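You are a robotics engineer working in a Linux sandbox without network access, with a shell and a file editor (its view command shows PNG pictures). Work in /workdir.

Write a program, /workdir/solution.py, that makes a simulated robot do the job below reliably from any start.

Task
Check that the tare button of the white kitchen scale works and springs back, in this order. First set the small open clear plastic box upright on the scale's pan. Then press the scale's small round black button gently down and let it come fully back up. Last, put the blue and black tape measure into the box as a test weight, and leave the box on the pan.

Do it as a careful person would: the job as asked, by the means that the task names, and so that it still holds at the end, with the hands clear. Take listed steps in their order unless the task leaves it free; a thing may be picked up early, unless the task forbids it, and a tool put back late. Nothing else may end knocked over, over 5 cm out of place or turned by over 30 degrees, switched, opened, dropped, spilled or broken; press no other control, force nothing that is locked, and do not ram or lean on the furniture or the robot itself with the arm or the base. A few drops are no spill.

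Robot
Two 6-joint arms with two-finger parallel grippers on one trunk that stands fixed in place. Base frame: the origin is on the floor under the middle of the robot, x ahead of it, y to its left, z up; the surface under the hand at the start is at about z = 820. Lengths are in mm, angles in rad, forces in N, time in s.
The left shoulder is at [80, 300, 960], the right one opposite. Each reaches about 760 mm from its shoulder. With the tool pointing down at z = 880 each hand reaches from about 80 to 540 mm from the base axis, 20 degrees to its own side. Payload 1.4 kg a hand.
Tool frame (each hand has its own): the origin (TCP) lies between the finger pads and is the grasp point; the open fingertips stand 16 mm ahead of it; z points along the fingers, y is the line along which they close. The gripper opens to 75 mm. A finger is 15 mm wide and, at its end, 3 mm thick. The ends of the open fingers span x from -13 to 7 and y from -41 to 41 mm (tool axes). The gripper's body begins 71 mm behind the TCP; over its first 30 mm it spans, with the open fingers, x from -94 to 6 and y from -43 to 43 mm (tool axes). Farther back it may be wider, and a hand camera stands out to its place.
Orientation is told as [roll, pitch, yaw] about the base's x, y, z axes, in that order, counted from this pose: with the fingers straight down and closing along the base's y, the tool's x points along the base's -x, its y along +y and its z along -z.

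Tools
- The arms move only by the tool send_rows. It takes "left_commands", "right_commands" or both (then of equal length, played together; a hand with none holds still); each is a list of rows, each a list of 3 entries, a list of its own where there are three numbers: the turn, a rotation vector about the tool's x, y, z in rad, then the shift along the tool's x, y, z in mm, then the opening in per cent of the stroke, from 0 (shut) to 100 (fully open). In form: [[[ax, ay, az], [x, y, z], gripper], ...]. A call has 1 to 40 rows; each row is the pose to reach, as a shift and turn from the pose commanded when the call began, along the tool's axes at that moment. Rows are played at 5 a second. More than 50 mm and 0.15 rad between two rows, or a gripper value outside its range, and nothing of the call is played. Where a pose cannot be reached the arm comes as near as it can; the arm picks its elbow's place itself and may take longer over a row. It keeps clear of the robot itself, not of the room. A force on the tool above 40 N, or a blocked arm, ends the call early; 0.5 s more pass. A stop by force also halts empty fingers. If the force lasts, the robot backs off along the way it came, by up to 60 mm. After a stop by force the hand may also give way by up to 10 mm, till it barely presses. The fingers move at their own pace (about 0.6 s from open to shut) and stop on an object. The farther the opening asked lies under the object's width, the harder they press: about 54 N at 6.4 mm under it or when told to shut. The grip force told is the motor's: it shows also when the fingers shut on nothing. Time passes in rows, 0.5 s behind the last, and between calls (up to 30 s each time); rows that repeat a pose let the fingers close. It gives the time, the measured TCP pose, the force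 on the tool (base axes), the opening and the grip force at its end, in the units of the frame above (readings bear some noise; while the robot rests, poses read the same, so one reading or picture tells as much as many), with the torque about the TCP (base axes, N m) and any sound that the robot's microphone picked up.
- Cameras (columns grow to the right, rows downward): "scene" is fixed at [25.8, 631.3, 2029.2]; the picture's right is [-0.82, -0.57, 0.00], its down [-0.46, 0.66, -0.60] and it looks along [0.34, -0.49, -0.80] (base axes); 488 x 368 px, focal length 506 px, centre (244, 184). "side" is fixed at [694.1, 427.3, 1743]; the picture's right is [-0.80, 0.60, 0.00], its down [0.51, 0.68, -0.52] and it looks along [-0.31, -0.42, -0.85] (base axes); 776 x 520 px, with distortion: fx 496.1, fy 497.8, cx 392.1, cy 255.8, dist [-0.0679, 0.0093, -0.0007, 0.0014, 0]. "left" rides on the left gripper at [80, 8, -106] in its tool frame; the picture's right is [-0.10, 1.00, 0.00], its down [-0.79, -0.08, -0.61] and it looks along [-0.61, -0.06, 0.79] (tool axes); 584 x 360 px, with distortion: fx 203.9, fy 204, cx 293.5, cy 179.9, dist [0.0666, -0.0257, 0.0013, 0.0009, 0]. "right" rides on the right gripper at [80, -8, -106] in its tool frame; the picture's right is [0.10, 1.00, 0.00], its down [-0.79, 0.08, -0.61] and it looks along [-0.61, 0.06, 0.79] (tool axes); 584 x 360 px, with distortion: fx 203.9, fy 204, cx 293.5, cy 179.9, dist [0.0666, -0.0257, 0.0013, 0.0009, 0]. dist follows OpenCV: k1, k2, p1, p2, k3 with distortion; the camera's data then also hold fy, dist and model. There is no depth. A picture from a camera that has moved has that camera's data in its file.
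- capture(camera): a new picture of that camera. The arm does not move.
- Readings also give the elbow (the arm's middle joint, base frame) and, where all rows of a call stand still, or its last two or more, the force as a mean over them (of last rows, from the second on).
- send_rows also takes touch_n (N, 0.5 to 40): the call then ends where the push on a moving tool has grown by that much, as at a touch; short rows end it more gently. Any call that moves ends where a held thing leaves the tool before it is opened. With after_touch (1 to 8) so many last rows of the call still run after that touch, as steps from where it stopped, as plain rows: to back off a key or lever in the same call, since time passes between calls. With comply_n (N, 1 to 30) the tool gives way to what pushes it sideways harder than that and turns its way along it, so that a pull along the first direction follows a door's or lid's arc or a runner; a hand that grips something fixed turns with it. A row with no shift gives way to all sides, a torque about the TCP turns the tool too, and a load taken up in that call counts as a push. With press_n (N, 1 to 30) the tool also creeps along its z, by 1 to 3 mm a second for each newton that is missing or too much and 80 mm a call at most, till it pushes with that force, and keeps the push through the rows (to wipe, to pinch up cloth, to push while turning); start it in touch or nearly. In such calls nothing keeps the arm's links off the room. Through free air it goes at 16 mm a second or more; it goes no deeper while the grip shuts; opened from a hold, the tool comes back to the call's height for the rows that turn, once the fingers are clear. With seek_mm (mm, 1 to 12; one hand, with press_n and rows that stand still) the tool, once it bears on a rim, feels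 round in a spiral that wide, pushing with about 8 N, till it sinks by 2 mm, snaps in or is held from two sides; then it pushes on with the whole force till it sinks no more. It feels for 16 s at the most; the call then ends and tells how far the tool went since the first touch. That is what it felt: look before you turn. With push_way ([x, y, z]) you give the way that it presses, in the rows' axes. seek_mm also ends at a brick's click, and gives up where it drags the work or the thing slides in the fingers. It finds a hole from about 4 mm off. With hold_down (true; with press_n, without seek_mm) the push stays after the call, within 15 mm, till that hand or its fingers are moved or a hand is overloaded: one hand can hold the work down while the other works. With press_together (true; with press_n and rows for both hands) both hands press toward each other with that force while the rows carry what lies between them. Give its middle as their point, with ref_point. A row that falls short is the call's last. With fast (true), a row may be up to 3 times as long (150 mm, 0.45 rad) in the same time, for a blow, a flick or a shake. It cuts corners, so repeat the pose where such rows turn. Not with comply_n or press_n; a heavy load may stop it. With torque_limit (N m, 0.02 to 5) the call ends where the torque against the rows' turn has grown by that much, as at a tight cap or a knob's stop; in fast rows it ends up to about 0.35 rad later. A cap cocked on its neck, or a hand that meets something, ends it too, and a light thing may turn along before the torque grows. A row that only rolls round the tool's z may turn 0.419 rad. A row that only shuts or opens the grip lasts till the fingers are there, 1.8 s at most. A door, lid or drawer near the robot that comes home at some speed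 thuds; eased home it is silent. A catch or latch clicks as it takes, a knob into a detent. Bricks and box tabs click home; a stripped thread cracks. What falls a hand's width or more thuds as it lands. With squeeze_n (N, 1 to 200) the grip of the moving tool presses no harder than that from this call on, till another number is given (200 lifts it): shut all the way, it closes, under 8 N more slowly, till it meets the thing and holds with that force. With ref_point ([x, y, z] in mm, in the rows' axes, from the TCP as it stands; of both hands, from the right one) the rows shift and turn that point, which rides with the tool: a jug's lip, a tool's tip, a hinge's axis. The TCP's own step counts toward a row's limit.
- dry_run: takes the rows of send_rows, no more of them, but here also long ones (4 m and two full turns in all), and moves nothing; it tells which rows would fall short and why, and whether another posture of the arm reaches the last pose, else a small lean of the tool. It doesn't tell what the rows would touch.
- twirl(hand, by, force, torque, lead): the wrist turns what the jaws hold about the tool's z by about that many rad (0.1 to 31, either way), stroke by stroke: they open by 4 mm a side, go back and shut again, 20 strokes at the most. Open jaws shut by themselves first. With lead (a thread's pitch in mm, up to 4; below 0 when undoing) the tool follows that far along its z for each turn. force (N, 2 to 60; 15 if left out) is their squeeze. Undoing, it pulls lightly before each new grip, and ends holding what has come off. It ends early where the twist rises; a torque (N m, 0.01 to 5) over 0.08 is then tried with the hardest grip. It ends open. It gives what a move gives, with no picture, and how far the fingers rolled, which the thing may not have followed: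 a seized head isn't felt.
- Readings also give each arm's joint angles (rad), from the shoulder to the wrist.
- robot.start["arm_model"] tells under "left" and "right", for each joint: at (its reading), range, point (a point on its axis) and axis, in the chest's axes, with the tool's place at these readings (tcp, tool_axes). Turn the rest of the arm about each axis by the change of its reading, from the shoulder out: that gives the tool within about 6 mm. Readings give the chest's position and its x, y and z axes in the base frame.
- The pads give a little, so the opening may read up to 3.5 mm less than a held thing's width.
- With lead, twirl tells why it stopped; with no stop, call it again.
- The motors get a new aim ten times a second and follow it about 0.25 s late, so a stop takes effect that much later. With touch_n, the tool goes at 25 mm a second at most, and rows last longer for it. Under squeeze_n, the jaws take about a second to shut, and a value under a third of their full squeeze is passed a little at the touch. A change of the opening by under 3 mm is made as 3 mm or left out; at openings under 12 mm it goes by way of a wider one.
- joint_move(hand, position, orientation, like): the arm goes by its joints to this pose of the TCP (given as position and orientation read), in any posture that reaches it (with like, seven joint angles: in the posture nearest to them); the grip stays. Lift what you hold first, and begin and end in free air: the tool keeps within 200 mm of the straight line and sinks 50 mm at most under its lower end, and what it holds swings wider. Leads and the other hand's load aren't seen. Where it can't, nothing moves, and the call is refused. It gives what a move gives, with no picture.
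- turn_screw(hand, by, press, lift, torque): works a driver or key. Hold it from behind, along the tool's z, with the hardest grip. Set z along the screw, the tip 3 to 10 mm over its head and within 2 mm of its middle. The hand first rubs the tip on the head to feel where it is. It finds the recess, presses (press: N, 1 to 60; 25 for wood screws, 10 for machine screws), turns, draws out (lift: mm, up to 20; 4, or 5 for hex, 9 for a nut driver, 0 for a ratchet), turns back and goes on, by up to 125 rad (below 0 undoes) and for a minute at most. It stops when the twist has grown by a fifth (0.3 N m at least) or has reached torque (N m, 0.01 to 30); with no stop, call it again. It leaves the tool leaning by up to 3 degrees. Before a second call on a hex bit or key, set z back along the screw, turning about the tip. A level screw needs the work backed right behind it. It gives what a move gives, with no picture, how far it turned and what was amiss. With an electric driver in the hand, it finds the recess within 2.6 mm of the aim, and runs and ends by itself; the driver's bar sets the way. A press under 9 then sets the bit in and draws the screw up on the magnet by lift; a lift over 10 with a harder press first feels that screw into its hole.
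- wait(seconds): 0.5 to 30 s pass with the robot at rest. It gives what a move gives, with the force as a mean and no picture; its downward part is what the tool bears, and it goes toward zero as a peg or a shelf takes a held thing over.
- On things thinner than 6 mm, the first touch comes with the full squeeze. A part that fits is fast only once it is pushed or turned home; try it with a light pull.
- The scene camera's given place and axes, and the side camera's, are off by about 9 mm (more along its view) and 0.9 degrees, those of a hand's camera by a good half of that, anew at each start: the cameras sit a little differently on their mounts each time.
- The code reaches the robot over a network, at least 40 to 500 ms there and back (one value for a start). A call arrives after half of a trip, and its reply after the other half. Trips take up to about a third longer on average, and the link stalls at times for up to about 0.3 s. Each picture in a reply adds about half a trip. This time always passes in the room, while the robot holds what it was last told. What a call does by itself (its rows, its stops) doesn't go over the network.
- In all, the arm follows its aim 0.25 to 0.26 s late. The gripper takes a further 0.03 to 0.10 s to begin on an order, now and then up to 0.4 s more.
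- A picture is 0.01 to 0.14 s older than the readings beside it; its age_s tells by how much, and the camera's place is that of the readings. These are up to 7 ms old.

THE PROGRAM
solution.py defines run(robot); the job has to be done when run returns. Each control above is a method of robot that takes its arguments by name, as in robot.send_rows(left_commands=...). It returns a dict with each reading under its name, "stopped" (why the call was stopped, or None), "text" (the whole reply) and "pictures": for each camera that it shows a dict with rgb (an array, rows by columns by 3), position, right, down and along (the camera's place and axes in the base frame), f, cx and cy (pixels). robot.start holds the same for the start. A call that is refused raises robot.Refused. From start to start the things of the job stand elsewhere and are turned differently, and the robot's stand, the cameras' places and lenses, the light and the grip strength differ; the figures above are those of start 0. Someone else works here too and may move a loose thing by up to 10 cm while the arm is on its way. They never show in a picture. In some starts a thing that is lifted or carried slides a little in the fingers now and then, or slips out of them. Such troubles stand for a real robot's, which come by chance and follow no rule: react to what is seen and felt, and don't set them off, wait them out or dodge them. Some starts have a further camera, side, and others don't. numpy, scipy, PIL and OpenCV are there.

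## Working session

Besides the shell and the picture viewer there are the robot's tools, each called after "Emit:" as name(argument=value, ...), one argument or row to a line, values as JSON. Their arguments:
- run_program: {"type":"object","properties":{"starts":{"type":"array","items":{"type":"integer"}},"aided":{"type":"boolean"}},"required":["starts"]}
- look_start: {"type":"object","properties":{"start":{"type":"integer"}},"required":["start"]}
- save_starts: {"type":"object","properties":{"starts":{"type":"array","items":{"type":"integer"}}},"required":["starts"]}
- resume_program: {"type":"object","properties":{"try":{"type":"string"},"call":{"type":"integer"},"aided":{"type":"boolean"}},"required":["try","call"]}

Start 0 reads:
t: 0.0
left_position: [396.9, 300.3, 885.2]
left_orientation: [0.008, 0.002, -0.009]
left_force: [-0.1, -0.1, -0.6]
left_ft_torque: [0.01, 0.0, 0.0]
left_gripper_width: 74.9
left_grip_force: 0.1
left_joint angles: [0.003, 0.466, 0.0, 1.627, 1.049, 1.58, -0.003]
left_elbow: [199.0, 299.0, 1196.0]
right_position: [397.6, -301.3, 884.3]
right_orientation: [0.004, -0.002, 0.0]
right_force: [0.2, -1.2, -0.7]
right_ft_torque: [0.01, 0.0, 0.03]
right_gripper_width: 74.9
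right_grip_force: 0.0
right_joint angles: [-0.005, 0.468, 0.0, 1.628, 1.044, 1.567, -0.005]
right_elbow: [199.0, -300.7, 1196.0]
chest position: [-0.0, -0.1, 960.1]
chest axes: [[1.0, 0.0, 0.0], [0.0, 1.0, 0.0], [0.0, 0.0, 1.0]]
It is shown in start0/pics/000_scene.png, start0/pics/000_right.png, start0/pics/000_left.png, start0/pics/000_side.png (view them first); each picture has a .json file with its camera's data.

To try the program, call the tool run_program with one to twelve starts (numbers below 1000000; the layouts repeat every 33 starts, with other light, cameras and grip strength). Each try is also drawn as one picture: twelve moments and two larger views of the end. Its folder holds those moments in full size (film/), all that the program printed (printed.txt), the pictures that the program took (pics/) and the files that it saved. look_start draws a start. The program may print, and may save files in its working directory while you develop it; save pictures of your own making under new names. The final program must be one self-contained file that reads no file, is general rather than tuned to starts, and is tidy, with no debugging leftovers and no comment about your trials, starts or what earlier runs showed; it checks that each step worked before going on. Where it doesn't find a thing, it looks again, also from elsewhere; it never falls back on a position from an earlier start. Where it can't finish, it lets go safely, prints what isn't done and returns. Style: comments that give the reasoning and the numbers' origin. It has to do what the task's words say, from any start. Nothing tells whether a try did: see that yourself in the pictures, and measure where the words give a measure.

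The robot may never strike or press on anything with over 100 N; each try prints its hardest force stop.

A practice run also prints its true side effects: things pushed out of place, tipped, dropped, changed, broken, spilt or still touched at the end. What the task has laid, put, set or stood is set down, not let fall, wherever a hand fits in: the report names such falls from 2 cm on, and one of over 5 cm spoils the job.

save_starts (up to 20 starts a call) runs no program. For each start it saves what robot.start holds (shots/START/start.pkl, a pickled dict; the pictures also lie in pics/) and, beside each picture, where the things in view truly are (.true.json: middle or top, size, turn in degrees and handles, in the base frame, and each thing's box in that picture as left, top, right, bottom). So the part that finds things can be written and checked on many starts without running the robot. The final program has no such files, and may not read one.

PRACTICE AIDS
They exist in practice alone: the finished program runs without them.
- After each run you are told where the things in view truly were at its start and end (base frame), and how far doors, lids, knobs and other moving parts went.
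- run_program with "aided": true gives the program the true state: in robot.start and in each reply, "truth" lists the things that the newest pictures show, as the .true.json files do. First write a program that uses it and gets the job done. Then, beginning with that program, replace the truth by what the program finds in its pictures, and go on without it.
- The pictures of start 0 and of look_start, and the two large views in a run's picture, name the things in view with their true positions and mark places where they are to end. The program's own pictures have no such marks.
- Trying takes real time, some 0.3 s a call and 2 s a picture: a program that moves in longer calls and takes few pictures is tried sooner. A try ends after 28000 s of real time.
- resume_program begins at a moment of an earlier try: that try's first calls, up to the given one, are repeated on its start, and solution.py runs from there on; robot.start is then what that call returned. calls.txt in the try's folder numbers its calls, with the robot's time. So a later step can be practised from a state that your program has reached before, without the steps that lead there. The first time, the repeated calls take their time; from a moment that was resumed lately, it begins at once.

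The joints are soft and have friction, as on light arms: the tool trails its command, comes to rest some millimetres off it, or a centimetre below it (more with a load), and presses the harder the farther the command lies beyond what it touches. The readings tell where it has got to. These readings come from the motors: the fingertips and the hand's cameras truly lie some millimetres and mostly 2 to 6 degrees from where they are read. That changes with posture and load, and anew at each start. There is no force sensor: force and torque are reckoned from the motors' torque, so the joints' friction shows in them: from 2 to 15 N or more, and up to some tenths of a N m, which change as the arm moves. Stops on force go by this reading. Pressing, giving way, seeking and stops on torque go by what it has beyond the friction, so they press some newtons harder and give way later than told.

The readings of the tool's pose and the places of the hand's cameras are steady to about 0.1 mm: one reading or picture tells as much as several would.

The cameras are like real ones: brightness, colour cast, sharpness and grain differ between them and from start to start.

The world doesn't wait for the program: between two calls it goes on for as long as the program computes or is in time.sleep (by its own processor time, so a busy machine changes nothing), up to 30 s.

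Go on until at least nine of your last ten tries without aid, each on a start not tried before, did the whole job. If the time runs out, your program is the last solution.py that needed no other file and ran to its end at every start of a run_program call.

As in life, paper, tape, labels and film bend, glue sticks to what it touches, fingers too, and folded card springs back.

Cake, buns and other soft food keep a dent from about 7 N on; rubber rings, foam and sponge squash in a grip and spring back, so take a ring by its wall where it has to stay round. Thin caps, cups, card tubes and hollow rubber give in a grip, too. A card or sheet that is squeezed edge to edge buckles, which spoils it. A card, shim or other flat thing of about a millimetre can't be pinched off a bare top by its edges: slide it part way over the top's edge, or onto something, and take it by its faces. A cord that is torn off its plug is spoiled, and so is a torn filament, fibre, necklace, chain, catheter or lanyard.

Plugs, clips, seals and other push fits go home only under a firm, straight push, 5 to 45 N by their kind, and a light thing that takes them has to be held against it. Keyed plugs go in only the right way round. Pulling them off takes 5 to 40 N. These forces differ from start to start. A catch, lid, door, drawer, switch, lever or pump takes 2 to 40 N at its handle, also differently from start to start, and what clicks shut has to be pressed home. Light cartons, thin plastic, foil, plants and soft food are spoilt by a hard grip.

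```bash
cd /workdir; ls -laR . | head -50; cat start0/pics/*.json; python3 -c "import sys, cv2, numpy, scipy; print(sys.version, cv2.__version__, numpy.__version__, scipy.__version__)"; nproc; free -g
```

```text
.:
total 16
drwxr-xr-x  4 agent agent 4096 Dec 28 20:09 .
drwxr-xr-x 22 root  root  4096 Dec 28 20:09 ..
drwxr-xr-x  2 agent agent 4096 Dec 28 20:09 pics
drwxr-xr-x  3 agent agent 4096 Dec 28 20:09 start0

./pics:
total 8
drwxr-xr-x 2 agent agent 4096 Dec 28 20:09 .
drwxr-xr-x 4 agent agent 4096 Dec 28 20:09 ..

./start0:
total 12
drwxr-xr-x 3 agent agent 4096 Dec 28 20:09 .
drwxr-xr-x 4 agent agent 4096 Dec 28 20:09 ..
drwxr-xr-x 2 agent agent 4096 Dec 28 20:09 pics

./start0/pics:
total 1344
drwxr-xr-x 2 agent agent   4096 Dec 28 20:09 .
drwxr-xr-x 3 agent agent   4096 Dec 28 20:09 ..
-rw-r--r-- 1 agent agent    274 Jan  1  1970 000_left.json
-rw-r--r-- 1 agent agent 287514 Jan  1  1970 000_left.png
-rw-r--r-- 1 agent agent    274 Jan  1  1970 000_right.json
-rw-r--r-- 1 agent agent 305433 Jan  1  1970 000_right.png
-rw-r--r-- 1 agent agent    195 Jan  1  1970 000_scene.json
-rw-r--r-- 1 agent agent 245107 Jan  1  1970 000_scene.png
-rw-r--r-- 1 agent agent    273 Jan  1  1970 000_side.json
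-rw-r--r-- 1 agent agent 504602 Jan  1  1970 000_side.png
{"position": [316.7, 307.1, 991.8], "right": [0.1049, 0.9945, 0.0068], "down": [0.7863, -0.0873, 0.6116], "along": [0.6089, -0.0588, -0.7911], "f": 203.9, "cx": 293.5, "cy": 179.9, "fy": 204.0, "dist": [0.0666, -0.0257, 0.0013, 0.0009, 0], "model": "radial", "age_s": 0.028}{"position": [317.7, -308.5, 990.8], "right": [-0.0982, 0.9952, 0.0017], "down": [0.7844, 0.0763, 0.6156], "along": [0.6125, 0.0618, -0.7881], "f": 203.9, "cx": 293.5, "cy": 179.9, "fy": 204.0, "dist": [0.0666, -0.0257, 0.0013, 0.0009, 0], "model": "radial", "age_s": 0.033}{"position": [25.8, 631.3, 2029.2], "right": [-0.8189, -0.5739, 0.0], "down": [-0.4595, 0.6557, -0.599], "along": [0.3438, -0.4906, -0.8007], "f": 505.5, "cx": 244.0, "cy": 184.0, "age_s": 0.065}{"position": [694.1, 427.3, 1743.0], "right": [-0.8015, 0.598, 0.0], "down": [0.509, 0.6822, -0.5248], "along": [-0.3138, -0.4206, -0.8512], "f": 496.1, "cx": 392.1, "cy": 255.8, "fy": 497.8, "dist": [-0.0679, 0.0093, -0.0007, 0.0014, 0], "model": "radial", "age_s": 0.108}3.13.15 (main, Aug  5 2026, 12:25:43) [GCC 15.3.0] 4.12.0 2.3.5 1.16.1
2
               total        used        free      shared  buff/cache   available
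Mem:               3           0           3           0           0           3
Swap:              0           0           0
```

View /workdir/start0/pics/000_scene.png

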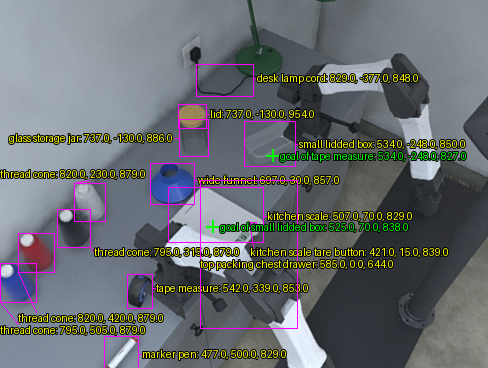

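View /workdir/start0/pics/000_side.png

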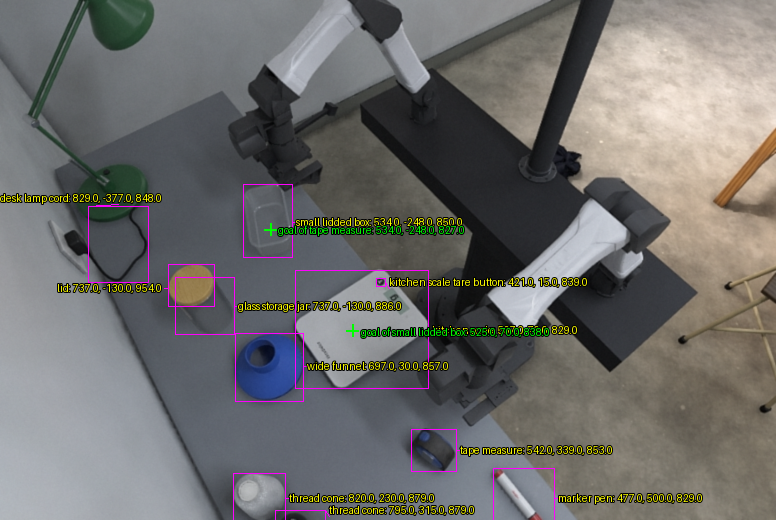

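View /workdir/start0/pics/000_left.png

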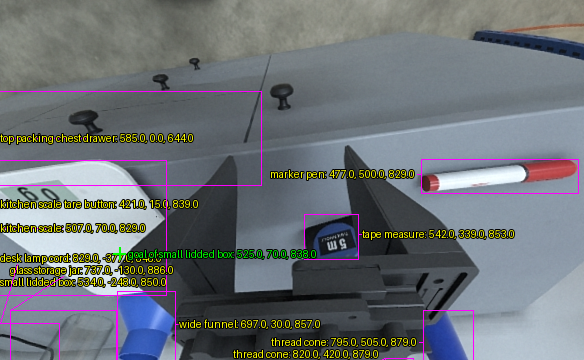

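View /workdir/start0/pics/000_right.png

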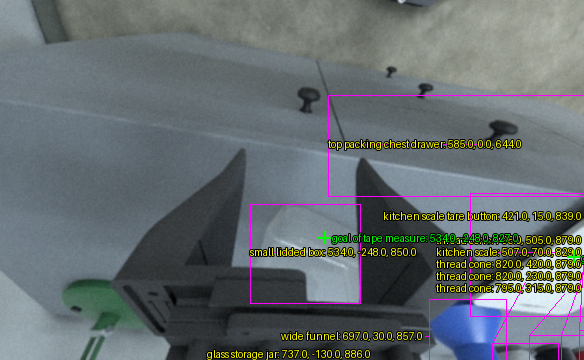

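Emit:
save_starts(
  starts=[0,1,2,3,4,5,6,7,8,9,10,11,12,13,14,15,16,17,18,19],
)

```text
shots/0: start.pkl, pics/000_scene.true.json, pics/000_right.true.json, pics/000_left.true.json, pics/000_side.true.json
shots/1: start.pkl, pics/000_scene.true.json, pics/000_right.true.json, pics/000_left.true.json, pics/000_side.true.json
shots/2: start.pkl, pics/000_scene.true.json, pics/000_right.true.json, pics/000_left.true.json, pics/000_side.true.json
shots/3: start.pkl, pics/000_scene.true.json, pics/000_right.true.json, pics/000_left.true.json, pics/000_side.true.json
shots/4: start.pkl, pics/000_scene.true.json, pics/000_right.true.json, pics/000_left.true.json, pics/000_side.true.json
shots/5: start.pkl, pics/000_scene.true.json, pics/000_right.true.json, pics/000_left.true.json, pics/000_side.true.json
shots/6: start.pkl, pics/000_scene.true.json, pics/000_right.true.json, pics/000_left.true.json, pics/000_side.true.json
shots/7: start.pkl, pics/000_scene.true.json, pics/000_right.true.json, pics/000_left.true.json, pics/000_side.true.json
shots/8: start.pkl, pics/000_scene.true.json, pics/000_right.true.json, pics/000_left.true.json, pics/000_side.true.json
shots/9: start.pkl, pics/000_scene.true.json, pics/000_right.true.json, pics/000_left.true.json, pics/000_side.true.json
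shots/10: start.pkl, pics/000_scene.true.json, pics/000_right.true.json, pics/000_left.true.json, pics/000_side.true.json
shots/11: start.pkl, pics/000_scene.true.json, pics/000_right.true.json, pics/000_left.true.json, pics/000_side.true.json
shots/12: start.pkl, pics/000_scene.true.json, pics/000_right.true.json, pics/000_left.true.json, pics/000_side.true.json
shots/13: start.pkl, pics/000_scene.true.json, pics/000_right.true.json, pics/000_left.true.json, pics/000_side.true.json
shots/14: start.pkl, pics/000_scene.true.json, pics/000_right.true.json, pics/000_left.true.json, pics/000_side.true.json
shots/15: start.pkl, pics/000_scene.true.json, pics/000_right.true.json, pics/000_left.true.json, pics/000_side.true.json
start 16: the simulator could not run this start; take another
shots/17: start.pkl, pics/000_scene.true.json, pics/000_right.true.json, pics/000_left.true.json, pics/000_side.true.json
shots/18: start.pkl, pics/000_scene.true.json, pics/000_right.true.json, pics/000_left.true.json, pics/000_side.true.json
shots/19: start.pkl, pics/000_scene.true.json, pics/000_right.true.json, pics/000_left.true.json, pics/000_side.true.json
```

Emit:
save_starts(
  starts=[20,21,22,23,24,25,26,27,28,29,30,31,32,33,34,35,36,37,38,39],
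)

```text
shots/20: start.pkl, pics/000_scene.true.json, pics/000_right.true.json, pics/000_left.true.json, pics/000_side.true.json
shots/21: start.pkl, pics/000_scene.true.json, pics/000_right.true.json, pics/000_left.true.json, pics/000_side.true.json
shots/22: start.pkl, pics/000_scene.true.json, pics/000_right.true.json, pics/000_left.true.json, pics/000_side.true.json
shots/23: start.pkl, pics/000_scene.true.json, pics/000_right.true.json, pics/000_left.true.json, pics/000_side.true.json
shots/24: start.pkl, pics/000_scene.true.json, pics/000_right.true.json, pics/000_left.true.json, pics/000_side.true.json
shots/25: start.pkl, pics/000_scene.true.json, pics/000_right.true.json, pics/000_left.true.json, pics/000_side.true.json
shots/26: start.pkl, pics/000_scene.true.json, pics/000_right.true.json, pics/000_left.true.json, pics/000_side.true.json
shots/27: start.pkl, pics/000_scene.true.json, pics/000_right.true.json, pics/000_left.true.json, pics/000_side.true.json
start 28: the simulator could not run this start; take another
shots/29: start.pkl, pics/000_scene.true.json, pics/000_right.true.json, pics/000_left.true.json, pics/000_side.true.json
shots/30: start.pkl, pics/000_scene.true.json, pics/000_right.true.json, pics/000_left.true.json, pics/000_side.true.json
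shots/31: start.pkl, pics/000_scene.true.json, pics/000_right.true.json, pics/000_left.true.json, pics/000_side.true.json
shots/32: start.pkl, pics/000_scene.true.json, pics/000_right.true.json, pics/000_left.true.json, pics/000_side.true.json
shots/33: start.pkl, pics/000_scene.true.json, pics/000_right.true.json, pics/000_left.true.json, pics/000_side.true.json
shots/34: start.pkl, pics/000_scene.true.json, pics/000_right.true.json, pics/000_left.true.json, pics/000_side.true.json
shots/35: start.pkl, pics/000_scene.true.json, pics/000_right.true.json, pics/000_left.true.json, pics/000_side.true.json
shots/36: start.pkl, pics/000_scene.true.json, pics/000_right.true.json, pics/000_left.true.json, pics/000_side.true.json
shots/37: start.pkl, pics/000_scene.true.json, pics/000_right.true.json, pics/000_left.true.json, pics/000_side.true.json
shots/38: start.pkl, pics/000_scene.true.json, pics/000_right.true.json, pics/000_left.true.json, pics/000_side.true.json
shots/39: start.pkl, pics/000_scene.true.json, pics/000_right.true.json, pics/000_left.true.json, pics/000_side.true.json
```

```bash
cd /workdir; ls -la shots/0 shots/0/pics; cat shots/0/pics/000_scene.true.json; python3 - <<'E'
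import pickle, numpy as np
s=pickle.load(open('shots/0/start.pkl','rb'))
def show(k,v,ind=0):
    if isinstance(v,dict):
        print(' '*ind+str(k)+':')
        for a,b in v.items(): show(a,b,ind+2)
    elif isinstance(v,np.ndarray): print(' '*ind+str(k),v.shape,v.dtype, v if v.size<10 else '')
    else: print(' '*ind+str(k),repr(v)[:3000])
show('s',s)
E
for i in $(seq 0 39); do echo -n "$i: "; ls shots/$i/pics 2>/dev/null| grep png | tr '\n' ' '; echo; done
```

```text
shots/0:
total 2960
drwxr-xr-x  3 agent agent    4096 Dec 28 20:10 .
drwxr-xr-x 40 agent agent    4096 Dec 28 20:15 ..
drwxr-xr-x  2 agent agent    4096 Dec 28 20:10 pics
-rw-r--r--  1 agent agent 3016102 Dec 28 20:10 start.pkl

shots/0/pics:
total 1324
drwxr-xr-x 2 agent agent   4096 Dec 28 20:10 .
drwxr-xr-x 3 agent agent   4096 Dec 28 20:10 ..
-rw-r--r-- 1 agent agent    274 Jan  1  1970 000_left.json
-rw-r--r-- 1 agent agent 277476 Jan  1  1970 000_left.png
-rw-r--r-- 1 agent agent   2563 Jan  1  1970 000_left.true.json
-rw-r--r-- 1 agent agent    274 Jan  1  1970 000_right.json
-rw-r--r-- 1 agent agent 306082 Jan  1  1970 000_right.png
-rw-r--r-- 1 agent agent   2538 Jan  1  1970 000_right.true.json
-rw-r--r-- 1 agent agent    195 Jan  1  1970 000_scene.json
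-rw-r--r-- 1 agent agent 221517 Jan  1  1970 000_scene.png
-rw-r--r-- 1 agent agent   2645 Jan  1  1970 000_scene.true.json
-rw-r--r-- 1 agent agent    273 Jan  1  1970 000_side.json
-rw-r--r-- 1 agent agent 501243 Jan  1  1970 000_side.png
-rw-r--r-- 1 agent agent   2567 Jan  1  1970 000_side.true.json
{"time_s": 0.0, "things": [{"name": "small lidded box", "centre": [534.0, -248.0, 850.0], "size": [162.0, 90.0, 61.0], "yaw": -111.0, "tilt": 0, "foot_top_z": [820.0, 881.0], "box": [244, 121, 295, 166]}, {"name": "kitchen scale pan", "top": [525.0, 70.0, 838.0], "size": [146.0, 140.0], "yaw": -90.0}, {"name": "kitchen scale tare button", "centre": [421.0, 15.0, 839.0], "handles": [[421.0, 15.0, 841.0]], "moves": "slides", "axis": [0.0, 0.0, -1.0], "now": -0.0, "shut_open": [0.0, 2.0], "box": [250, 222, 256, 228]}, {"name": "tape measure", "centre": [542.0, 339.0, 853.0], "size": [72.0, 32.0, 67.0], "yaw": -75.0, "tilt": 1, "foot_top_z": [820.0, 887.0], "box": [127, 274, 152, 308]}, {"name": "marker pen", "centre": [477.0, 500.0, 829.0], "size": [135.0, 20.0, 18.0], "yaw": 90.0, "tilt": 0, "foot_top_z": [820.0, 838.0], "box": [104, 336, 138, 368]}, {"name": "kitchen scale", "centre": [507.0, 70.0, 829.0], "size": [170.0, 220.0, 18.0], "yaw": -90.0, "tilt": 0, "foot_top_z": [820.0, 838.0], "box": [168, 187, 263, 242]}, {"name": "glass storage jar", "centre": [737.0, -130.0, 886.0], "size": [80.0, 80.0, 131.0], "yaw": 90.0, "tilt": 0, "foot_top_z": [820.0, 951.0], "box": [179, 119, 208, 156]}, {"name": "lid", "centre": [737.0, -130.0, 954.0], "size": [80.0, 80.0, 20.0], "yaw": 90.0, "tilt": 0, "foot_top_z": [944.0, 964.0], "box": [178, 104, 206, 128]}, {"name": "thread cone", "centre": [795.0, 315.0, 879.0], "size": [70.0, 70.0, 118.0], "yaw": 90.0, "tilt": 0, "foot_top_z":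 [820.0, 938.0], "box": [57, 209, 90, 247]}, {"name": "wide funnel", "centre": [697.0, 30.0, 857.0], "size": [130.0, 130.0, 75.0], "yaw": 90.0, "tilt": 0, "foot_top_z": [820.0, 895.0], "box": [150, 163, 194, 204]}, {"name": "top packing chest drawer", "centre": [585.0, 0.0, 644.0], "handles": [[404.0, 0.0, 677.0]], "moves": "slides", "axis": [-1.0, 0.0, 0.0], "now": 0.0, "shut_open": [0.0, 368.0], "box": [200, 180, 297, 328]}, {"name": "thread cone", "centre": [820.0, 230.0, 879.0], "size": [70.0, 70.0, 118.0], "yaw": 90.0, "tilt": 0, "foot_top_z": [820.0, 938.0], "box": [74, 183, 105, 221]}, {"name": "desk lamp cord", "centre": [829.0, -377.0, 848.0], "corners": [[768.0, -496.0, 828.0], [768.0, -496.0, 828.0], [880.0, -325.0, 872.0], [876.0, -325.0, 844.0]], "top_z": 950.0, "box": [196, 64, 253, 96]}, {"name": "thread cone", "centre": [820.0, 420.0, 879.0], "size": [70.0, 70.0, 118.0], "yaw": 90.0, "tilt": 0, "foot_top_z": [820.0, 938.0], "box": [18, 233, 54, 272]}, {"name": "thread cone", "centre": [795.0, 505.0, 879.0], "size": [70.0, 70.0, 118.0], "yaw": 90.0, "tilt": 0, "foot_top_z": [820.0, 938.0], "box": [0, 263, 36, 302]}]}s:
  stopped None
  text 't: 0.0\nleft_position: [396.9, 300.3, 885.2]\nleft_orientation: [0.008, 0.002, -0.009]\nleft_force: [-0.1, -0.1, -0.6]\nleft_ft_torque: [0.01, 0.0, 0.0]\nleft_gripper_width: 74.9\nleft_grip_force: 0.1\nleft_joint angles: [0.003, 0.466, 0.0, 1.627, 1.049, 1.58, -0.003]\nleft_elbow: [199.0, 299.0, 1196.0]\nright_position: [397.6, -301.3, 884.3]\nright_orientation: [0.004, -0.002, 0.0]\nright_force: [0.2, -1.2, -0.7]\nright_ft_torque: [0.01, 0.0, 0.03]\nright_gripper_width: 74.9\nright_grip_force: 0.0\nright_joint angles: [-0.005, 0.468, 0.0, 1.628, 1.044, 1.567, -0.005]\nright_elbow: [199.0, -300.7, 1196.0]\nchest position: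 [-0.0, -0.1, 960.1]\nchest axes: [[1.0, 0.0, 0.0], [0.0, 1.0, 0.0], [0.0, 0.0, 1.0]]'
  t 0.0
  left_position [396.9, 300.3, 885.2]
  left_orientation [0.008, 0.002, -0.009]
  left_force [-0.1, -0.1, -0.6]
  left_ft_torque [0.01, 0.0, 0.0]
  left_gripper_width 74.9
  left_grip_force 0.1
  left_joint angles [0.003, 0.466, 0.0, 1.627, 1.049, 1.58, -0.003]
  left_elbow [199.0, 299.0, 1196.0]
  right_position [397.6, -301.3, 884.3]
  right_orientation [0.004, -0.002, 0.0]
  right_force [0.2, -1.2, -0.7]
  right_ft_torque [0.01, 0.0, 0.03]
  right_gripper_width 74.9
  right_grip_force 0.0
  right_joint angles [-0.005, 0.468, 0.0, 1.628, 1.044, 1.567, -0.005]
  right_elbow [199.0, -300.7, 1196.0]
  chest position [-0.0, -0.1, 960.1]
  chest axes [[1.0, 0.0, 0.0], [0.0, 1.0, 0.0], [0.0, 0.0, 1.0]]
  pictures:
    scene:
      position (3,) float64 [  25.8  631.3 2029.2]
      right (3,) float64 [-0.8189 -0.5739  0.    ]
      down (3,) float64 [-0.4595  0.6557 -0.599 ]
      along (3,) float64 [ 0.3438 -0.4906 -0.8007]
      f 505.5
      cx 244.0
      cy 184.0
      age_s 0.065
      rgb (368, 488, 3) uint8 
    right:
      position (3,) float64 [ 317.7 -308.5  990.8]
      right (3,) float64 [-0.0982  0.9952  0.0017]
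      down (3,) float64 [0.7844 0.0763 0.6156]
      along (3,) float64 [ 0.6125  0.0618 -0.7881]
      f 203.9
      cx 293.5
      cy 179.9
      fy 204.0
      dist (5,) float64 [ 0.0666 -0.0257  0.0013  0.0009  0.    ]
      model 'radial'
      age_s 0.033
      rgb (360, 584, 3) uint8 
    left:
      position (3,) float64 [316.7 307.1 991.8]
      right (3,) float64 [0.1049 0.9945 0.0068]
      down (3,) float64 [ 0.7863 -0.0873  0.6116]
      along (3,) float64 [ 0.6089 -0.0588 -0.7911]
      f 203.9
      cx 293.5
      cy 179.9
      fy 204.0
      dist (5,) float64 [ 0.0666 -0.0257  0.0013  0.0009  0.    ]
      model 'radial'
      age_s 0.028
      rgb (360, 584, 3) uint8 
    side:
      position (3,) float64 [ 694.1  427.3 1743. ]
      right (3,) float64 [-0.8015  0.598   0.    ]
      down (3,) float64 [ 0.509   0.6822 -0.5248]
      along (3,) float64 [-0.3138 -0.4206 -0.8512]
      f 496.1
      cx 392.1
      cy 255.8
      fy 497.8
      dist (5,) float64 [-0.0679  0.0093 -0.0007  0.0014  0.    ]
      model 'radial'
      age_s 0.108
      rgb (520, 776, 3) uint8 
  arm_model:
    left:
      at [0.00436, 0.46688, 0.0, 1.627, 1.04912, 1.579, -0.00401]
      range [[-2.58309, 3.01942], [-1.53589, 2.05949], [0.0, 0.0], [0.03491, 3.05433], [-1.53589, 1.53589], [0.03491, 3.10669], [-2.05949, 2.05949]]
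      point [[60.0, 300.0, -40.9], [80.0, 299.9, 0.0], [80.0, 299.9, 0.0], [198.8, 299.4, 235.7], [441.0, 298.3, 165.4], [480.4, 298.2, 91.3], [440.9, 298.7, 56.1]]
      axis [[0.0, 0.0, -1.0], [0.0043, 1.0, 0.0], [0.0, 0.0, 0.0], [0.0043, 1.0, 0.0], [0.0043, 1.0, 0.0], [1.0, -0.0043, -0.0014], [0.0014, -0.0081, 1.0]]
      slides [False, False, False, False, False, False, False]
      tcp [396.7, 300.1, -74.9]
      tool_axes [[-1.0, 0.0084, 0.0014], [0.0084, 0.9999, 0.0081], [-0.0014, 0.0081, -1.0]]
    right:
      at [-0.00506, 0.4674, 0.0, 1.62857, 1.04301, 1.56765, -0.00454]
      range [[-2.58309, 3.01942], [-1.53589, 2.05949], [0.0, 0.0], [0.03491, 3.05433], [-1.53589, 1.53589], [0.03491, 3.10669], [-2.05949, 2.05949]]
      point [[60.0, -300.0, -40.9], [80.0, -300.1, 0.0], [80.0, -300.1, 0.0], [198.9, -300.7, 235.7], [441.0, -301.9, 164.8], [480.7, -302.1, 90.9], [441.3, -301.8, 55.5]]
      axis [[0.0, 0.0, 1.0], [0.005, 1.0, 0.0], [0.0, 0.0, 0.0], [0.005, 1.0, 0.0], [0.005, 1.0, 0.0], [-1.0, 0.005, -0.0026], [0.0026, 0.0032, -1.0]]
      slides [False, False, False, False, False, False, False]
      tcp [397.6, -301.4, -75.6]
      tool_axes [[-1.0, 0.0005, -0.0026], [0.0005, 1.0, 0.0032], [0.0026, 0.0032, -1.0]]
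0: 000_left.png 000_right.png 000_scene.png 000_side.png 
1: 000_left.png 000_right.png 000_scene.png 000_side.png 
2: 000_left.png 000_right.png 000_scene.png 000_side.png 
3: 000_left.png 000_right.png 000_scene.png 000_side.png 
4: 000_left.png 000_right.png 000_scene.png 000_side.png 
5: 000_left.png 000_right.png 000_scene.png 000_side.png 
6: 000_left.png 000_right.png 000_scene.png 000_side.png 
7: 000_left.png 000_right.png 000_scene.png 000_side.png 
8: 000_left.png 000_right.png 000_scene.png 000_side.png 
9: 000_left.png 000_right.png 000_scene.png 000_side.png 
10: 000_left.png 000_right.png 000_scene.png 000_side.png 
11: 000_left.png 000_right.png 000_scene.png 000_side.png 
12: 000_left.png 000_right.png 000_scene.png 000_side.png 
13: 000_left.png 000_right.png 000_scene.png 000_side.png 
14: 000_left.png 000_right.png 000_scene.png 000_side.png 
15: 000_left.png 000_right.png 000_scene.png 000_side.png 
16: 
17: 000_left.png 000_right.png 000_scene.png 000_side.png 
18: 000_left.png 000_right.png 000_scene.png 000_side.png 
19: 000_left.png 000_right.png 000_scene.png 000_side.png 
20: 000_left.png 000_right.png 000_scene.png 000_side.png 
21: 000_left.png 000_right.png 000_scene.png 000_side.png 
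22: 000_left.png 000_right.png 000_scene.png 000_side.png 
23: 000_left.png 000_right.png 000_scene.png 000_side.png 
24: 000_left.png 000_right.png 000_scene.png 000_side.png 
25: 000_left.png 000_right.png 000_scene.png 000_side.png 
26: 000_left.png 000_right.png 000_scene.png 000_side.png 
27: 000_left.png 000_right.png 000_scene.png 000_side.png 
28: 
29: 000_left.png 000_right.png 000_scene.png 000_side.png 
30: 000_left.png 000_right.png 000_scene.png 000_side.png 
31: 000_left.png 000_right.png 000_scene.png 000_side.png 
32: 000_left.png 000_right.png 000_scene.png 000_side.png 
33: 000_left.png 000_right.png 000_scene.png 000_side.png 
34: 000_left.png 000_right.png 000_scene.png 000_side.png 
35: 000_left.png 000_right.png 000_scene.png 000_side.png 
36: 000_left.png 000_right.png 000_scene.png 000_side.png 
37: 000_left.png 000_right.png 000_scene.png 000_side.png 
38: 000_left.png 000_right.png 000_scene.png 000_side.png 
39: 000_left.png 000_right.png 000_scene.png 000_side.png 
```

```bash
cd /workdir; mkdir -p dev; cat > dev/common.py <<'E'
import pickle, json, glob, os, numpy as np, cv2
def starts():
    return sorted(int(os.path.basename(os.path.dirname(p))) for p in glob.glob('/workdir/shots/*/start.pkl'))
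def load(i): return pickle.load(open(f'/workdir/shots/{i}/start.pkl','rb'))
def truth(i):
    d={}
    for p in glob.glob(f'/workdir/shots/{i}/pics/*.true.json'):
        for t in json.load(open(p))['things']:
            d.setdefault(t['name'],t)
    return d
def montage(ims,cols,labels=None):
    h=max(i.shape[0] for i in ims); w=max(i.shape[1] for i in ims)
    rows=(len(ims)+cols-1)//cols
    M=np.zeros((rows*h,cols*w,3),np.uint8)
    for k,i in enumerate(ims):
        if i.ndim==2: i=np.dstack([i]*3)
        r,c=divmod(k,cols); M[r*h:r*h+i.shape[0],c*w:c*w+i.shape[1]]=i
        if labels: cv2.putText(M,str(labels[k]),(c*w+3,r*h+16),0,0.55,(255,255,0),2)
    return M
def save(p,rgb): cv2.imwrite(p,rgb[...,::-1] if rgb.ndim==3 else rgb)
E
cd dev; python3 - <<'E'
from common import *
for i in starts():
    t=truth(i); s=load(i)
    f=lambda n:(t[n]['centre'],t[n].get('size'),t[n].get('yaw'),t[n].get('tilt')) if n in t else None
    print(i,'box',f('small lidded box'),'tape',f('tape measure'),'\n    scale',f('kitchen scale'),'btn',t.get('kitchen scale tare button',{}).get('handles'), 'pan',t['kitchen scale pan']['top'], 'L',s['left_position'],s['chest position'], 'scene',s['pictures']['scene']['position'], s['pictures']['side']['position'])
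S=starts()
for k in range(0,len(S),12):
    save(f'm{k//12}.png',montage([load(i)['pictures']['scene']['rgb'] for i in S[k:k+12]],4,S[k:k+12]))
E
```

```text
0 box ([534.0, -248.0, 850.0], [162.0, 90.0, 61.0], -111.0, 0) tape ([542.0, 339.0, 853.0], [72.0, 32.0, 67.0], -75.0, 1) 
    scale ([507.0, 70.0, 829.0], [170.0, 220.0, 18.0], -90.0, 0) btn [[421.0, 15.0, 841.0]] pan [525.0, 70.0, 838.0] L [396.9, 300.3, 885.2] [-0.0, -0.1, 960.1] scene [  25.8  631.3 2029.2] [ 694.1  427.3 1743. ]
1 box ([532.0, -213.0, 850.0], [162.0, 90.0, 61.0], -125.0, 0) tape ([582.0, 246.0, 853.0], [72.0, 32.0, 67.0], -171.0, 1) 
    scale ([500.0, 26.0, 829.0], [170.0, 220.0, 18.0], -90.0, 0) btn [[414.0, -29.0, 841.0]] pan [518.0, 26.0, 838.0] L [394.0, 303.2, 890.6] [0.1, 0.0, 960.0] scene [ 664.4  553.6 1596.7] [ 592.3 -585.7 1596.2]
2 box ([596.0, -310.0, 850.0], [162.0, 90.0, 61.0], 50.0, 0) tape ([580.0, 119.0, 853.0], [72.0, 32.0, 67.0], -135.0, 1) 
    scale ([600.0, -60.0, 829.0], [170.0, 220.0, 18.0], -90.0, 0) btn [[514.0, -115.0, 841.0]] pan [618.0, -60.0, 838.0] L [396.3, 298.1, 884.8] [0.1, 0.1, 960.1] scene [ 654.   620.9 1542.8] [ 300.6 1232.4 1991.2]
3 box ([636.0, -291.0, 850.0], [162.0, 90.0, 61.0], 102.0, 0) tape ([659.0, 264.0, 853.0], [72.0, 32.0, 67.0], -146.0, 1) 
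    scale ([672.0, 20.0, 829.0], [170.0, 220.0, 18.0], -90.0, 0) btn [[586.0, -35.0, 841.0]] pan [690.0, 20.0, 838.0] L [399.3, 299.8, 884.8] [0.0, -0.0, 960.1] scene [  77.8  635.1 1876.5] [ 681.6 -649.6 1579.8]
4 box ([573.0, -191.0, 850.0], [162.0, 90.0, 61.0], -2.0, 0) tape ([562.0, 198.0, 853.0], [72.0, 32.0, 67.0], -97.0, 1) 
    scale ([500.0, 42.0, 829.0], [170.0, 220.0, 18.0], -90.0, 0) btn [[414.0, -13.0, 841.0]] pan [518.0, 42.0, 838.0] L [397.4, 301.0, 885.5] [0.1, 0.2, 959.9] scene [ 689.2 -531.5 1566.8] [ 588.4  573.8 1567.6]
5 box ([591.0, -204.0, 850.0], [162.0, 90.0, 61.0], -134.0, 0) tape ([480.0, 195.0, 853.0], [72.0, 32.0, 67.0], 3.0, 1) 
    scale ([550.0, 29.0, 829.0], [170.0, 220.0, 18.0], -90.0, 0) btn [[464.0, -26.0, 841.0]] pan [568.0, 29.0, 838.0] L [397.1, 297.2, 885.4] [0.2, -0.1, 960.0] scene [ 596.2 -553.  1637.8] [ 731.5  494.1 1638.8]
6 box ([526.0, -284.0, 850.0], [162.0, 90.0, 61.0], 121.0, 0) tape ([601.0, 309.0, 853.0], [72.0, 32.0, 67.0], -70.0, 1) 
    scale ([567.0, -30.0, 829.0], [170.0, 220.0, 18.0], -90.0, 0) btn [[481.0, -85.0, 841.0]] pan [585.0, -30.0, 838.0] L [397.5, 297.2, 884.7] [-0.0, 0.1, 960.0] scene [ 646.5 -651.2 1765.1] [ 185.9  580.  1607.5]
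7 box ([526.0, -282.0, 850.0], [162.0, 90.0, 61.0], 154.0, 0) tape ([567.0, 158.0, 853.0], [72.0, 32.0, 67.0], -32.0, 1) 
    scale ([500.0, -65.0, 829.0], [170.0, 220.0, 18.0], -90.0, 0) btn [[414.0, -120.0, 841.0]] pan [518.0, -65.0, 838.0] L [397.7, 299.5, 885.6] [-0.1, 0.1, 960.0] scene [ 238.5 -815.5 1624.6] [ 608.6  790.2 1853.2]
8 box ([581.0, -177.0, 850.0], [162.0, 90.0, 61.0], 89.0, 0) tape ([507.0, 330.0, 853.0], [72.0, 32.0, 67.0], 70.0, 1) 
    scale ([550.0, 75.0, 829.0], [170.0, 220.0, 18.0], -90.0, 0) btn [[464.0, 20.0, 841.0]] pan [568.0, 75.0, 838.0] L [399.5, 301.9, 886.0] [0.0, 0.1, 960.0] scene [ 729.3  401.8 1693.9] [ 715.8 -512.2 1564.5]
9 box ([589.0, -241.0, 850.0], [162.0, 90.0, 61.0], 154.0, 0) tape ([470.0, 340.0, 853.0], [72.0, 32.0, 67.0], -108.0, 1) 
    scale ([583.0, 70.0, 829.0], [170.0, 220.0, 18.0], -90.0, 0) btn [[497.0, 15.0, 841.0]] pan [601.0, 70.0, 838.0] L [397.0, 297.3, 884.8] [0.2, -0.1, 959.9] scene [ 639.4 -718.2 1445. ] [ 602.1 1053.9 1689.6]
10 box ([527.0, -269.0, 850.0], [162.0, 90.0, 61.0], 18.0, 0) tape ([503.0, 148.0, 853.0], [72.0, 32.0, 67.0], -56.0, 1) 
    scale ([550.0, -64.0, 829.0], [170.0, 220.0, 18.0], -90.0, 0) btn [[464.0, -119.0, 841.0]] pan [568.0, -64.0, 838.0] L [397.4, 298.3, 885.6] [0.0, 0.2, 960.0] scene [ 244.   441.5 1696.2] [ 776.5 -894.4 2299.3]
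11 box ([444.0, -190.0, 850.0], [162.0, 90.0, 61.0], 5.0, 0) tape ([628.0, 270.0, 853.0], [72.0, 32.0, 67.0], -26.0, 1) 
    scale ([500.0, 126.0, 829.0], [170.0, 220.0, 18.0], -90.0, 0) btn [[414.0, 71.0, 841.0]] pan [518.0, 126.0, 838.0] L [399.6, 300.6, 900.2] [0.0, -0.1, 960.0] scene [ 661.8  492.4 1620.6] [ 591.  -524.  1620.6]
12 box ([448.0, -207.0, 850.0], [162.0, 90.0, 61.0], 86.0, 0) tape ([548.0, 351.0, 853.0], [72.0, 32.0, 67.0], -3.0, 1) 
    scale ([500.0, 20.0, 829.0], [170.0, 220.0, 18.0], -90.0, 0) btn [[414.0, -35.0, 841.0]] pan [518.0, 20.0, 838.0] L [397.7, 303.0, 885.8] [-0.0, -0.1, 959.9] scene [ 703.8  641.7 1480.2] [ 660.3 -922.1 1644.5]
13 box ([612.0, -353.0, 850.0], [162.0, 90.0, 61.0], -2.0, 0) tape ([495.0, 182.0, 853.0], [72.0, 32.0, 67.0], 95.0, 1) 
    scale ([550.0, -97.0, 829.0], [170.0, 220.0, 18.0], -90.0, 0) btn [[464.0, -152.0, 841.0]] pan [568.0, -97.0, 838.0] L [397.1, 299.7, 885.4] [0.2, -0.1, 959.9] scene [ 725.8  681.3 1440.8] [ 706.4 -586.2 1683.7]
14 box ([635.0, -310.0, 850.0], [162.0, 90.0, 61.0], 152.0, 0) tape ([552.0, 79.0, 853.0], [72.0, 32.0, 67.0], -88.0, 1) 
    scale ([550.0, -67.0, 829.0], [170.0, 220.0, 18.0], -90.0, 0) btn [[464.0, -122.0, 841.0]] pan [568.0, -67.0, 838.0] L [398.1, 299.7, 885.1] [0.1, -0.2, 960.1] scene [ 587.   600.7 1624.9] [-103.5 -954.6 1633.4]
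15 box ([546.0, -202.0, 850.0], [162.0, 90.0, 61.0], 30.0, 0) tape ([404.0, 279.0, 853.0], [72.0, 32.0, 67.0], -89.0, 1) 
    scale ([500.0, 82.0, 829.0], [170.0, 220.0, 18.0], -90.0, 0) btn [[414.0, 27.0, 841.0]] pan [518.0, 82.0, 838.0] L [302.4, 297.9, 889.8] [0.1, -0.1, 960.0] scene [ 492.6  608.9 1607. ] [ 579.1 1142.8 2126.6]
17 box ([659.0, -429.0, 850.0], [162.0, 90.0, 61.0], -38.0, 0) tape ([641.0, 38.0, 853.0], [72.0, 32.0, 67.0], 61.0, 1) 
    scale None btn [[514.0, -204.0, 841.0]] pan [618.0, -149.0, 838.0] L [397.8, 301.1, 885.4] [-0.2, 0.0, 960.0] scene [ 468.1 -906.7 1654.8] [ 758.3  436.2 1760.7]
18 box ([546.0, -209.0, 850.0], [162.0, 90.0, 61.0], 23.0, 0) tape ([470.0, 278.0, 853.0], [72.0, 32.0, 67.0], 103.0, 1) 
    scale ([500.0, 40.0, 829.0], [170.0, 220.0, 18.0], -90.0, 0) btn [[414.0, -15.0, 841.0]] pan [518.0, 40.0, 838.0] L [398.6, 299.7, 885.3] [0.1, 0.0, 959.8] scene [ 448.7 -744.9 1943.8] [ 589.1  558.2 1628.6]
19 box ([600.0, -365.0, 850.0], [162.0, 90.0, 61.0], 143.0, 0) tape ([564.0, 170.0, 853.0], [72.0, 32.0, 67.0], -8.0, 1) 
    scale ([550.0, -90.0, 829.0], [170.0, 220.0, 18.0], -90.0, 0) btn [[464.0, -145.0, 841.0]] pan [568.0, -90.0, 838.0] L [394.9, 301.2, 889.5] [0.1, -0.1, 960.0] scene [ 761.6  903.7 1718.4] [  173.9 -1114.1  1827.9]
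20 box ([535.0, -270.0, 850.0], [162.0, 90.0, 61.0], 108.0, 0) tape ([485.0, 99.0, 853.0], [72.0, 32.0, 67.0], 180.0, 1) 
    scale ([518.0, -30.0, 829.0], [170.0, 220.0, 18.0], -90.0, 0) btn [[432.0, -85.0, 841.0]] pan [536.0, -30.0, 838.0] L [393.4, 300.3, 889.6] [-0.1, 0.1, 959.9] scene [ 637.6  489.1 1641.5] [   61.5 -1011.7  1877.6]
21 box ([551.0, -328.0, 850.0], [162.0, 90.0, 61.0], 172.0, 0) tape ([537.0, 4.0, 853.0], [72.0, 32.0, 67.0], 60.0, 1) 
    scale None btn [[464.0, -189.0, 841.0]] pan [568.0, -134.0, 838.0] L [394.2, 302.6, 892.0] [0.3, -0.1, 960.0] scene [-105.9 -444.5 1765.4] [ 372.5  449.3 1766.4]
22 box ([538.0, -342.0, 850.0], [162.0, 90.0, 61.0], 120.0, 0) tape ([475.0, 223.0, 853.0], [72.0, 32.0, 67.0], 164.0, 1) 
    scale ([550.0, -13.0, 829.0], [170.0, 220.0, 18.0], -90.0, 0) btn [[464.0, -68.0, 841.0]] pan [568.0, -13.0, 838.0] L [398.3, 296.9, 884.8] [0.0, -0.0, 959.9] scene [ 663.8 -879.3 1522.9] [  -30.8 -1032.   1807.4]
23 box ([532.0, -323.0, 850.0], [162.0, 90.0, 61.0], -128.0, 0) tape ([656.0, 251.0, 853.0], [72.0, 32.0, 67.0], 122.0, 1) 
    scale ([547.0, -30.0, 829.0], [170.0, 220.0, 18.0], -90.0, 0) btn [[461.0, -85.0, 841.0]] pan [565.0, -30.0, 838.0] L [394.0, 302.2, 889.0] [-0.1, -0.1, 960.2] scene [ 694.6 -899.4 1491.8] [ 536.3  892.2 1776.7]
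24 box ([424.0, -174.0, 850.0], [162.0, 90.0, 61.0], 105.0, 0) tape ([630.0, 205.0, 853.0], [72.0, 32.0, 67.0], 42.0, 1) 
    scale ([537.0, 20.0, 829.0], [170.0, 220.0, 18.0], -90.0, 0) btn [[451.0, -35.0, 841.0]] pan [555.0, 20.0, 838.0] L [394.7, 300.8, 889.0] [0.0, 0.1, 960.1] scene [ 680.3  628.  1915.2] [ 242.1 -433.6 1636.7]
25 box ([544.0, -374.0, 850.0], [162.0, 90.0, 61.0], 87.0, 0) tape ([482.0, 137.0, 853.0], [72.0, 32.0, 67.0], 105.0, 1) 
    scale ([550.0, -25.0, 829.0], [170.0, 220.0, 18.0], -90.0, 0) btn [[464.0, -80.0, 841.0]] pan [568.0, -25.0, 838.0] L [399.5, 300.8, 886.4] [-0.0, -0.0, 960.0] scene [ -60.5 -544.8 1709.9] [ 600.2 -709.4 1746.2]
26 box ([563.0, -213.0, 850.0], [162.0, 90.0, 61.0], 55.0, 0) tape ([501.0, 151.0, 853.0], [72.0, 32.0, 67.0], 175.0, 1) 
    scale ([600.0, -6.0, 829.0], [170.0, 220.0, 18.0], -90.0, 0) btn [[514.0, -61.0, 841.0]] pan [618.0, -6.0, 838.0] L [397.5, 297.9, 885.3] [-0.1, 0.1, 960.1] scene [ 687.6  459.5 1659. ] [ 259.  -452.4 1672. ]
27 box ([671.0, -211.0, 850.0], [162.0, 90.0, 61.0], -143.0, 0) tape ([536.0, 152.0, 853.0], [72.0, 32.0, 67.0], -152.0, 1) 
    scale ([587.0, 20.0, 829.0], [170.0, 220.0, 18.0], -90.0, 0) btn [[501.0, -35.0, 841.0]] pan [605.0, 20.0, 838.0] L [398.1, 301.0, 885.0] [0.0, 0.1, 960.0] scene [ 749.7 -682.1 1478.2] [ 541.9  687.9 1532.4]
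29 box ([598.0, -283.0, 850.0], [162.0, 90.0, 61.0], -79.0, 0) tape ([524.0, 242.0, 853.0], [72.0, 32.0, 67.0], 114.0, 1) 
    scale ([503.0, 20.0, 829.0], [170.0, 220.0, 18.0], -90.0, 0) btn [[417.0, -35.0, 841.0]] pan [521.0, 20.0, 838.0] L [396.3, 297.4, 885.4] [-0.1, -0.2, 959.9] scene [ 725.6  724.  1933.7] [ 726.9 -789.3 1940.5]
30 box ([630.0, -211.0, 850.0], [162.0, 90.0, 61.0], -175.0, 0) tape ([519.0, 223.0, 853.0], [72.0, 32.0, 67.0], 22.0, 1) 
    scale ([600.0, -18.0, 829.0], [170.0, 220.0, 18.0], -90.0, 0) btn [[514.0, -73.0, 841.0]] pan [618.0, -18.0, 838.0] L [396.5, 297.1, 886.1] [-0.1, -0.1, 959.9] scene [ 719.6 -487.5 1632. ] [ 810.2  352.7 1677.2]
31 box ([613.0, -160.0, 850.0], [162.0, 90.0, 61.0], 91.0, 0) tape ([419.0, 303.0, 853.0], [72.0, 32.0, 67.0], 101.0, 1) 
    scale ([500.0, 65.0, 829.0], [170.0, 220.0, 18.0], -90.0, 0) btn [[414.0, 10.0, 841.0]] pan [518.0, 65.0, 838.0] L [396.1, 300.3, 885.2] [-0.1, 0.0, 960.0] scene [ 629.3  604.1 1563.8] [-543.3  908.1 1905.9]
32 box ([607.0, -395.0, 850.0], [162.0, 90.0, 61.0], -175.0, 0) tape ([575.0, 124.0, 853.0], [72.0, 32.0, 67.0], 1.0, 1) 
    scale ([600.0, -82.0, 829.0], [170.0, 220.0, 18.0], -90.0, 0) btn [[514.0, -137.0, 841.0]] pan [618.0, -82.0, 838.0] L [397.1, 299.7, 885.6] [-0.0, 0.1, 960.0] scene [  56.9 -738.7 1643.9] [ 634.   560.2 1645. ]
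33 box ([534.0, -248.0, 850.0], [162.0, 90.0, 61.0], -111.0, 0) tape ([542.0, 339.0, 853.0], [72.0, 32.0, 67.0], -75.0, 1) 
    scale ([507.0, 70.0, 829.0], [170.0, 220.0, 18.0], -90.0, 0) btn [[421.0, 15.0, 841.0]] pan [525.0, 70.0, 838.0] L [396.7, 298.4, 886.2] [0.0, -0.1, 960.0] scene [ 236.3  758.3 1478.9] [-637.5 1528.5 2124.6]
34 box ([532.0, -213.0, 850.0], [162.0, 90.0, 61.0], -125.0, 0) tape ([582.0, 246.0, 853.0], [72.0, 32.0, 67.0], -171.0, 1) 
    scale ([500.0, 26.0, 829.0], [170.0, 220.0, 18.0], -90.0, 0) btn [[414.0, -29.0, 841.0]] pan [518.0, 26.0, 838.0] L [394.3, 297.9, 890.7] [-0.1, 0.1, 960.0] scene [ 464.7 -506.3 1693.3] [ 696.3  401.8 1693.5]
35 box ([596.0, -310.0, 850.0], [162.0, 90.0, 61.0], 50.0, 0) tape ([580.0, 119.0, 853.0], [72.0, 32.0, 67.0], -135.0, 1) 
    scale ([600.0, -60.0, 829.0], [170.0, 220.0, 18.0], -90.0, 0) btn [[514.0, -115.0, 841.0]] pan [618.0, -60.0, 838.0] L [397.0, 300.9, 885.7] [-0.2, -0.2, 960.1] scene [ 242.9  426.7 1711.7] [ 720.7 -540.7 1699.3]
36 box ([636.0, -291.0, 850.0], [162.0, 90.0, 61.0], 102.0, 0) tape ([659.0, 264.0, 853.0], [72.0, 32.0, 67.0], -146.0, 1) 
    scale ([672.0, 20.0, 829.0], [170.0, 220.0, 18.0], -90.0, 0) btn [[586.0, -35.0, 841.0]] pan [690.0, 20.0, 838.0] L [399.0, 297.4, 884.8] [0.1, -0.1, 960.0] scene [ -54.2  635.7 1787. ] [ 600.5  863.4 1787. ]
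37 box ([573.0, -191.0, 850.0], [162.0, 90.0, 61.0], -2.0, 0) tape ([562.0, 198.0, 853.0], [72.0, 32.0, 67.0], -97.0, 1) 
    scale ([500.0, 42.0, 829.0], [170.0, 220.0, 18.0], -90.0, 0) btn [[414.0, -13.0, 841.0]] pan [518.0, 42.0, 838.0] L [397.6, 301.0, 885.9] [-0.1, 0.1, 959.9] scene [ 691.4  693.5 1910.8] [  44.3 -370.8 1643.9]
38 box ([591.0, -204.0, 850.0], [162.0, 90.0, 61.0], -134.0, 0) tape ([480.0, 195.0, 853.0], [72.0, 32.0, 67.0], 3.0, 1) 
    scale ([550.0, 29.0, 829.0], [170.0, 220.0, 18.0], -90.0, 0) btn [[464.0, -26.0, 841.0]] pan [568.0, 29.0, 838.0] L [397.1, 301.1, 885.0] [-0.1, 0.1, 960.1] scene [ 739.5 -924.4 1712.8] [ 763.5  609.4 1511. ]
39 box ([526.0, -284.0, 850.0], [162.0, 90.0, 61.0], 121.0, 0) tape ([601.0, 309.0, 853.0], [72.0, 32.0, 67.0], -70.0, 1) 
    scale ([567.0, -30.0, 829.0], [170.0, 220.0, 18.0], -90.0, 0) btn [[481.0, -85.0, 841.0]] pan [585.0, -30.0, 838.0] L [397.6, 303.0, 884.8] [-0.3, -0.2, 960.0] scene [  24.  -541.5 1745.7] [  15.8  883.  2322.5]
```

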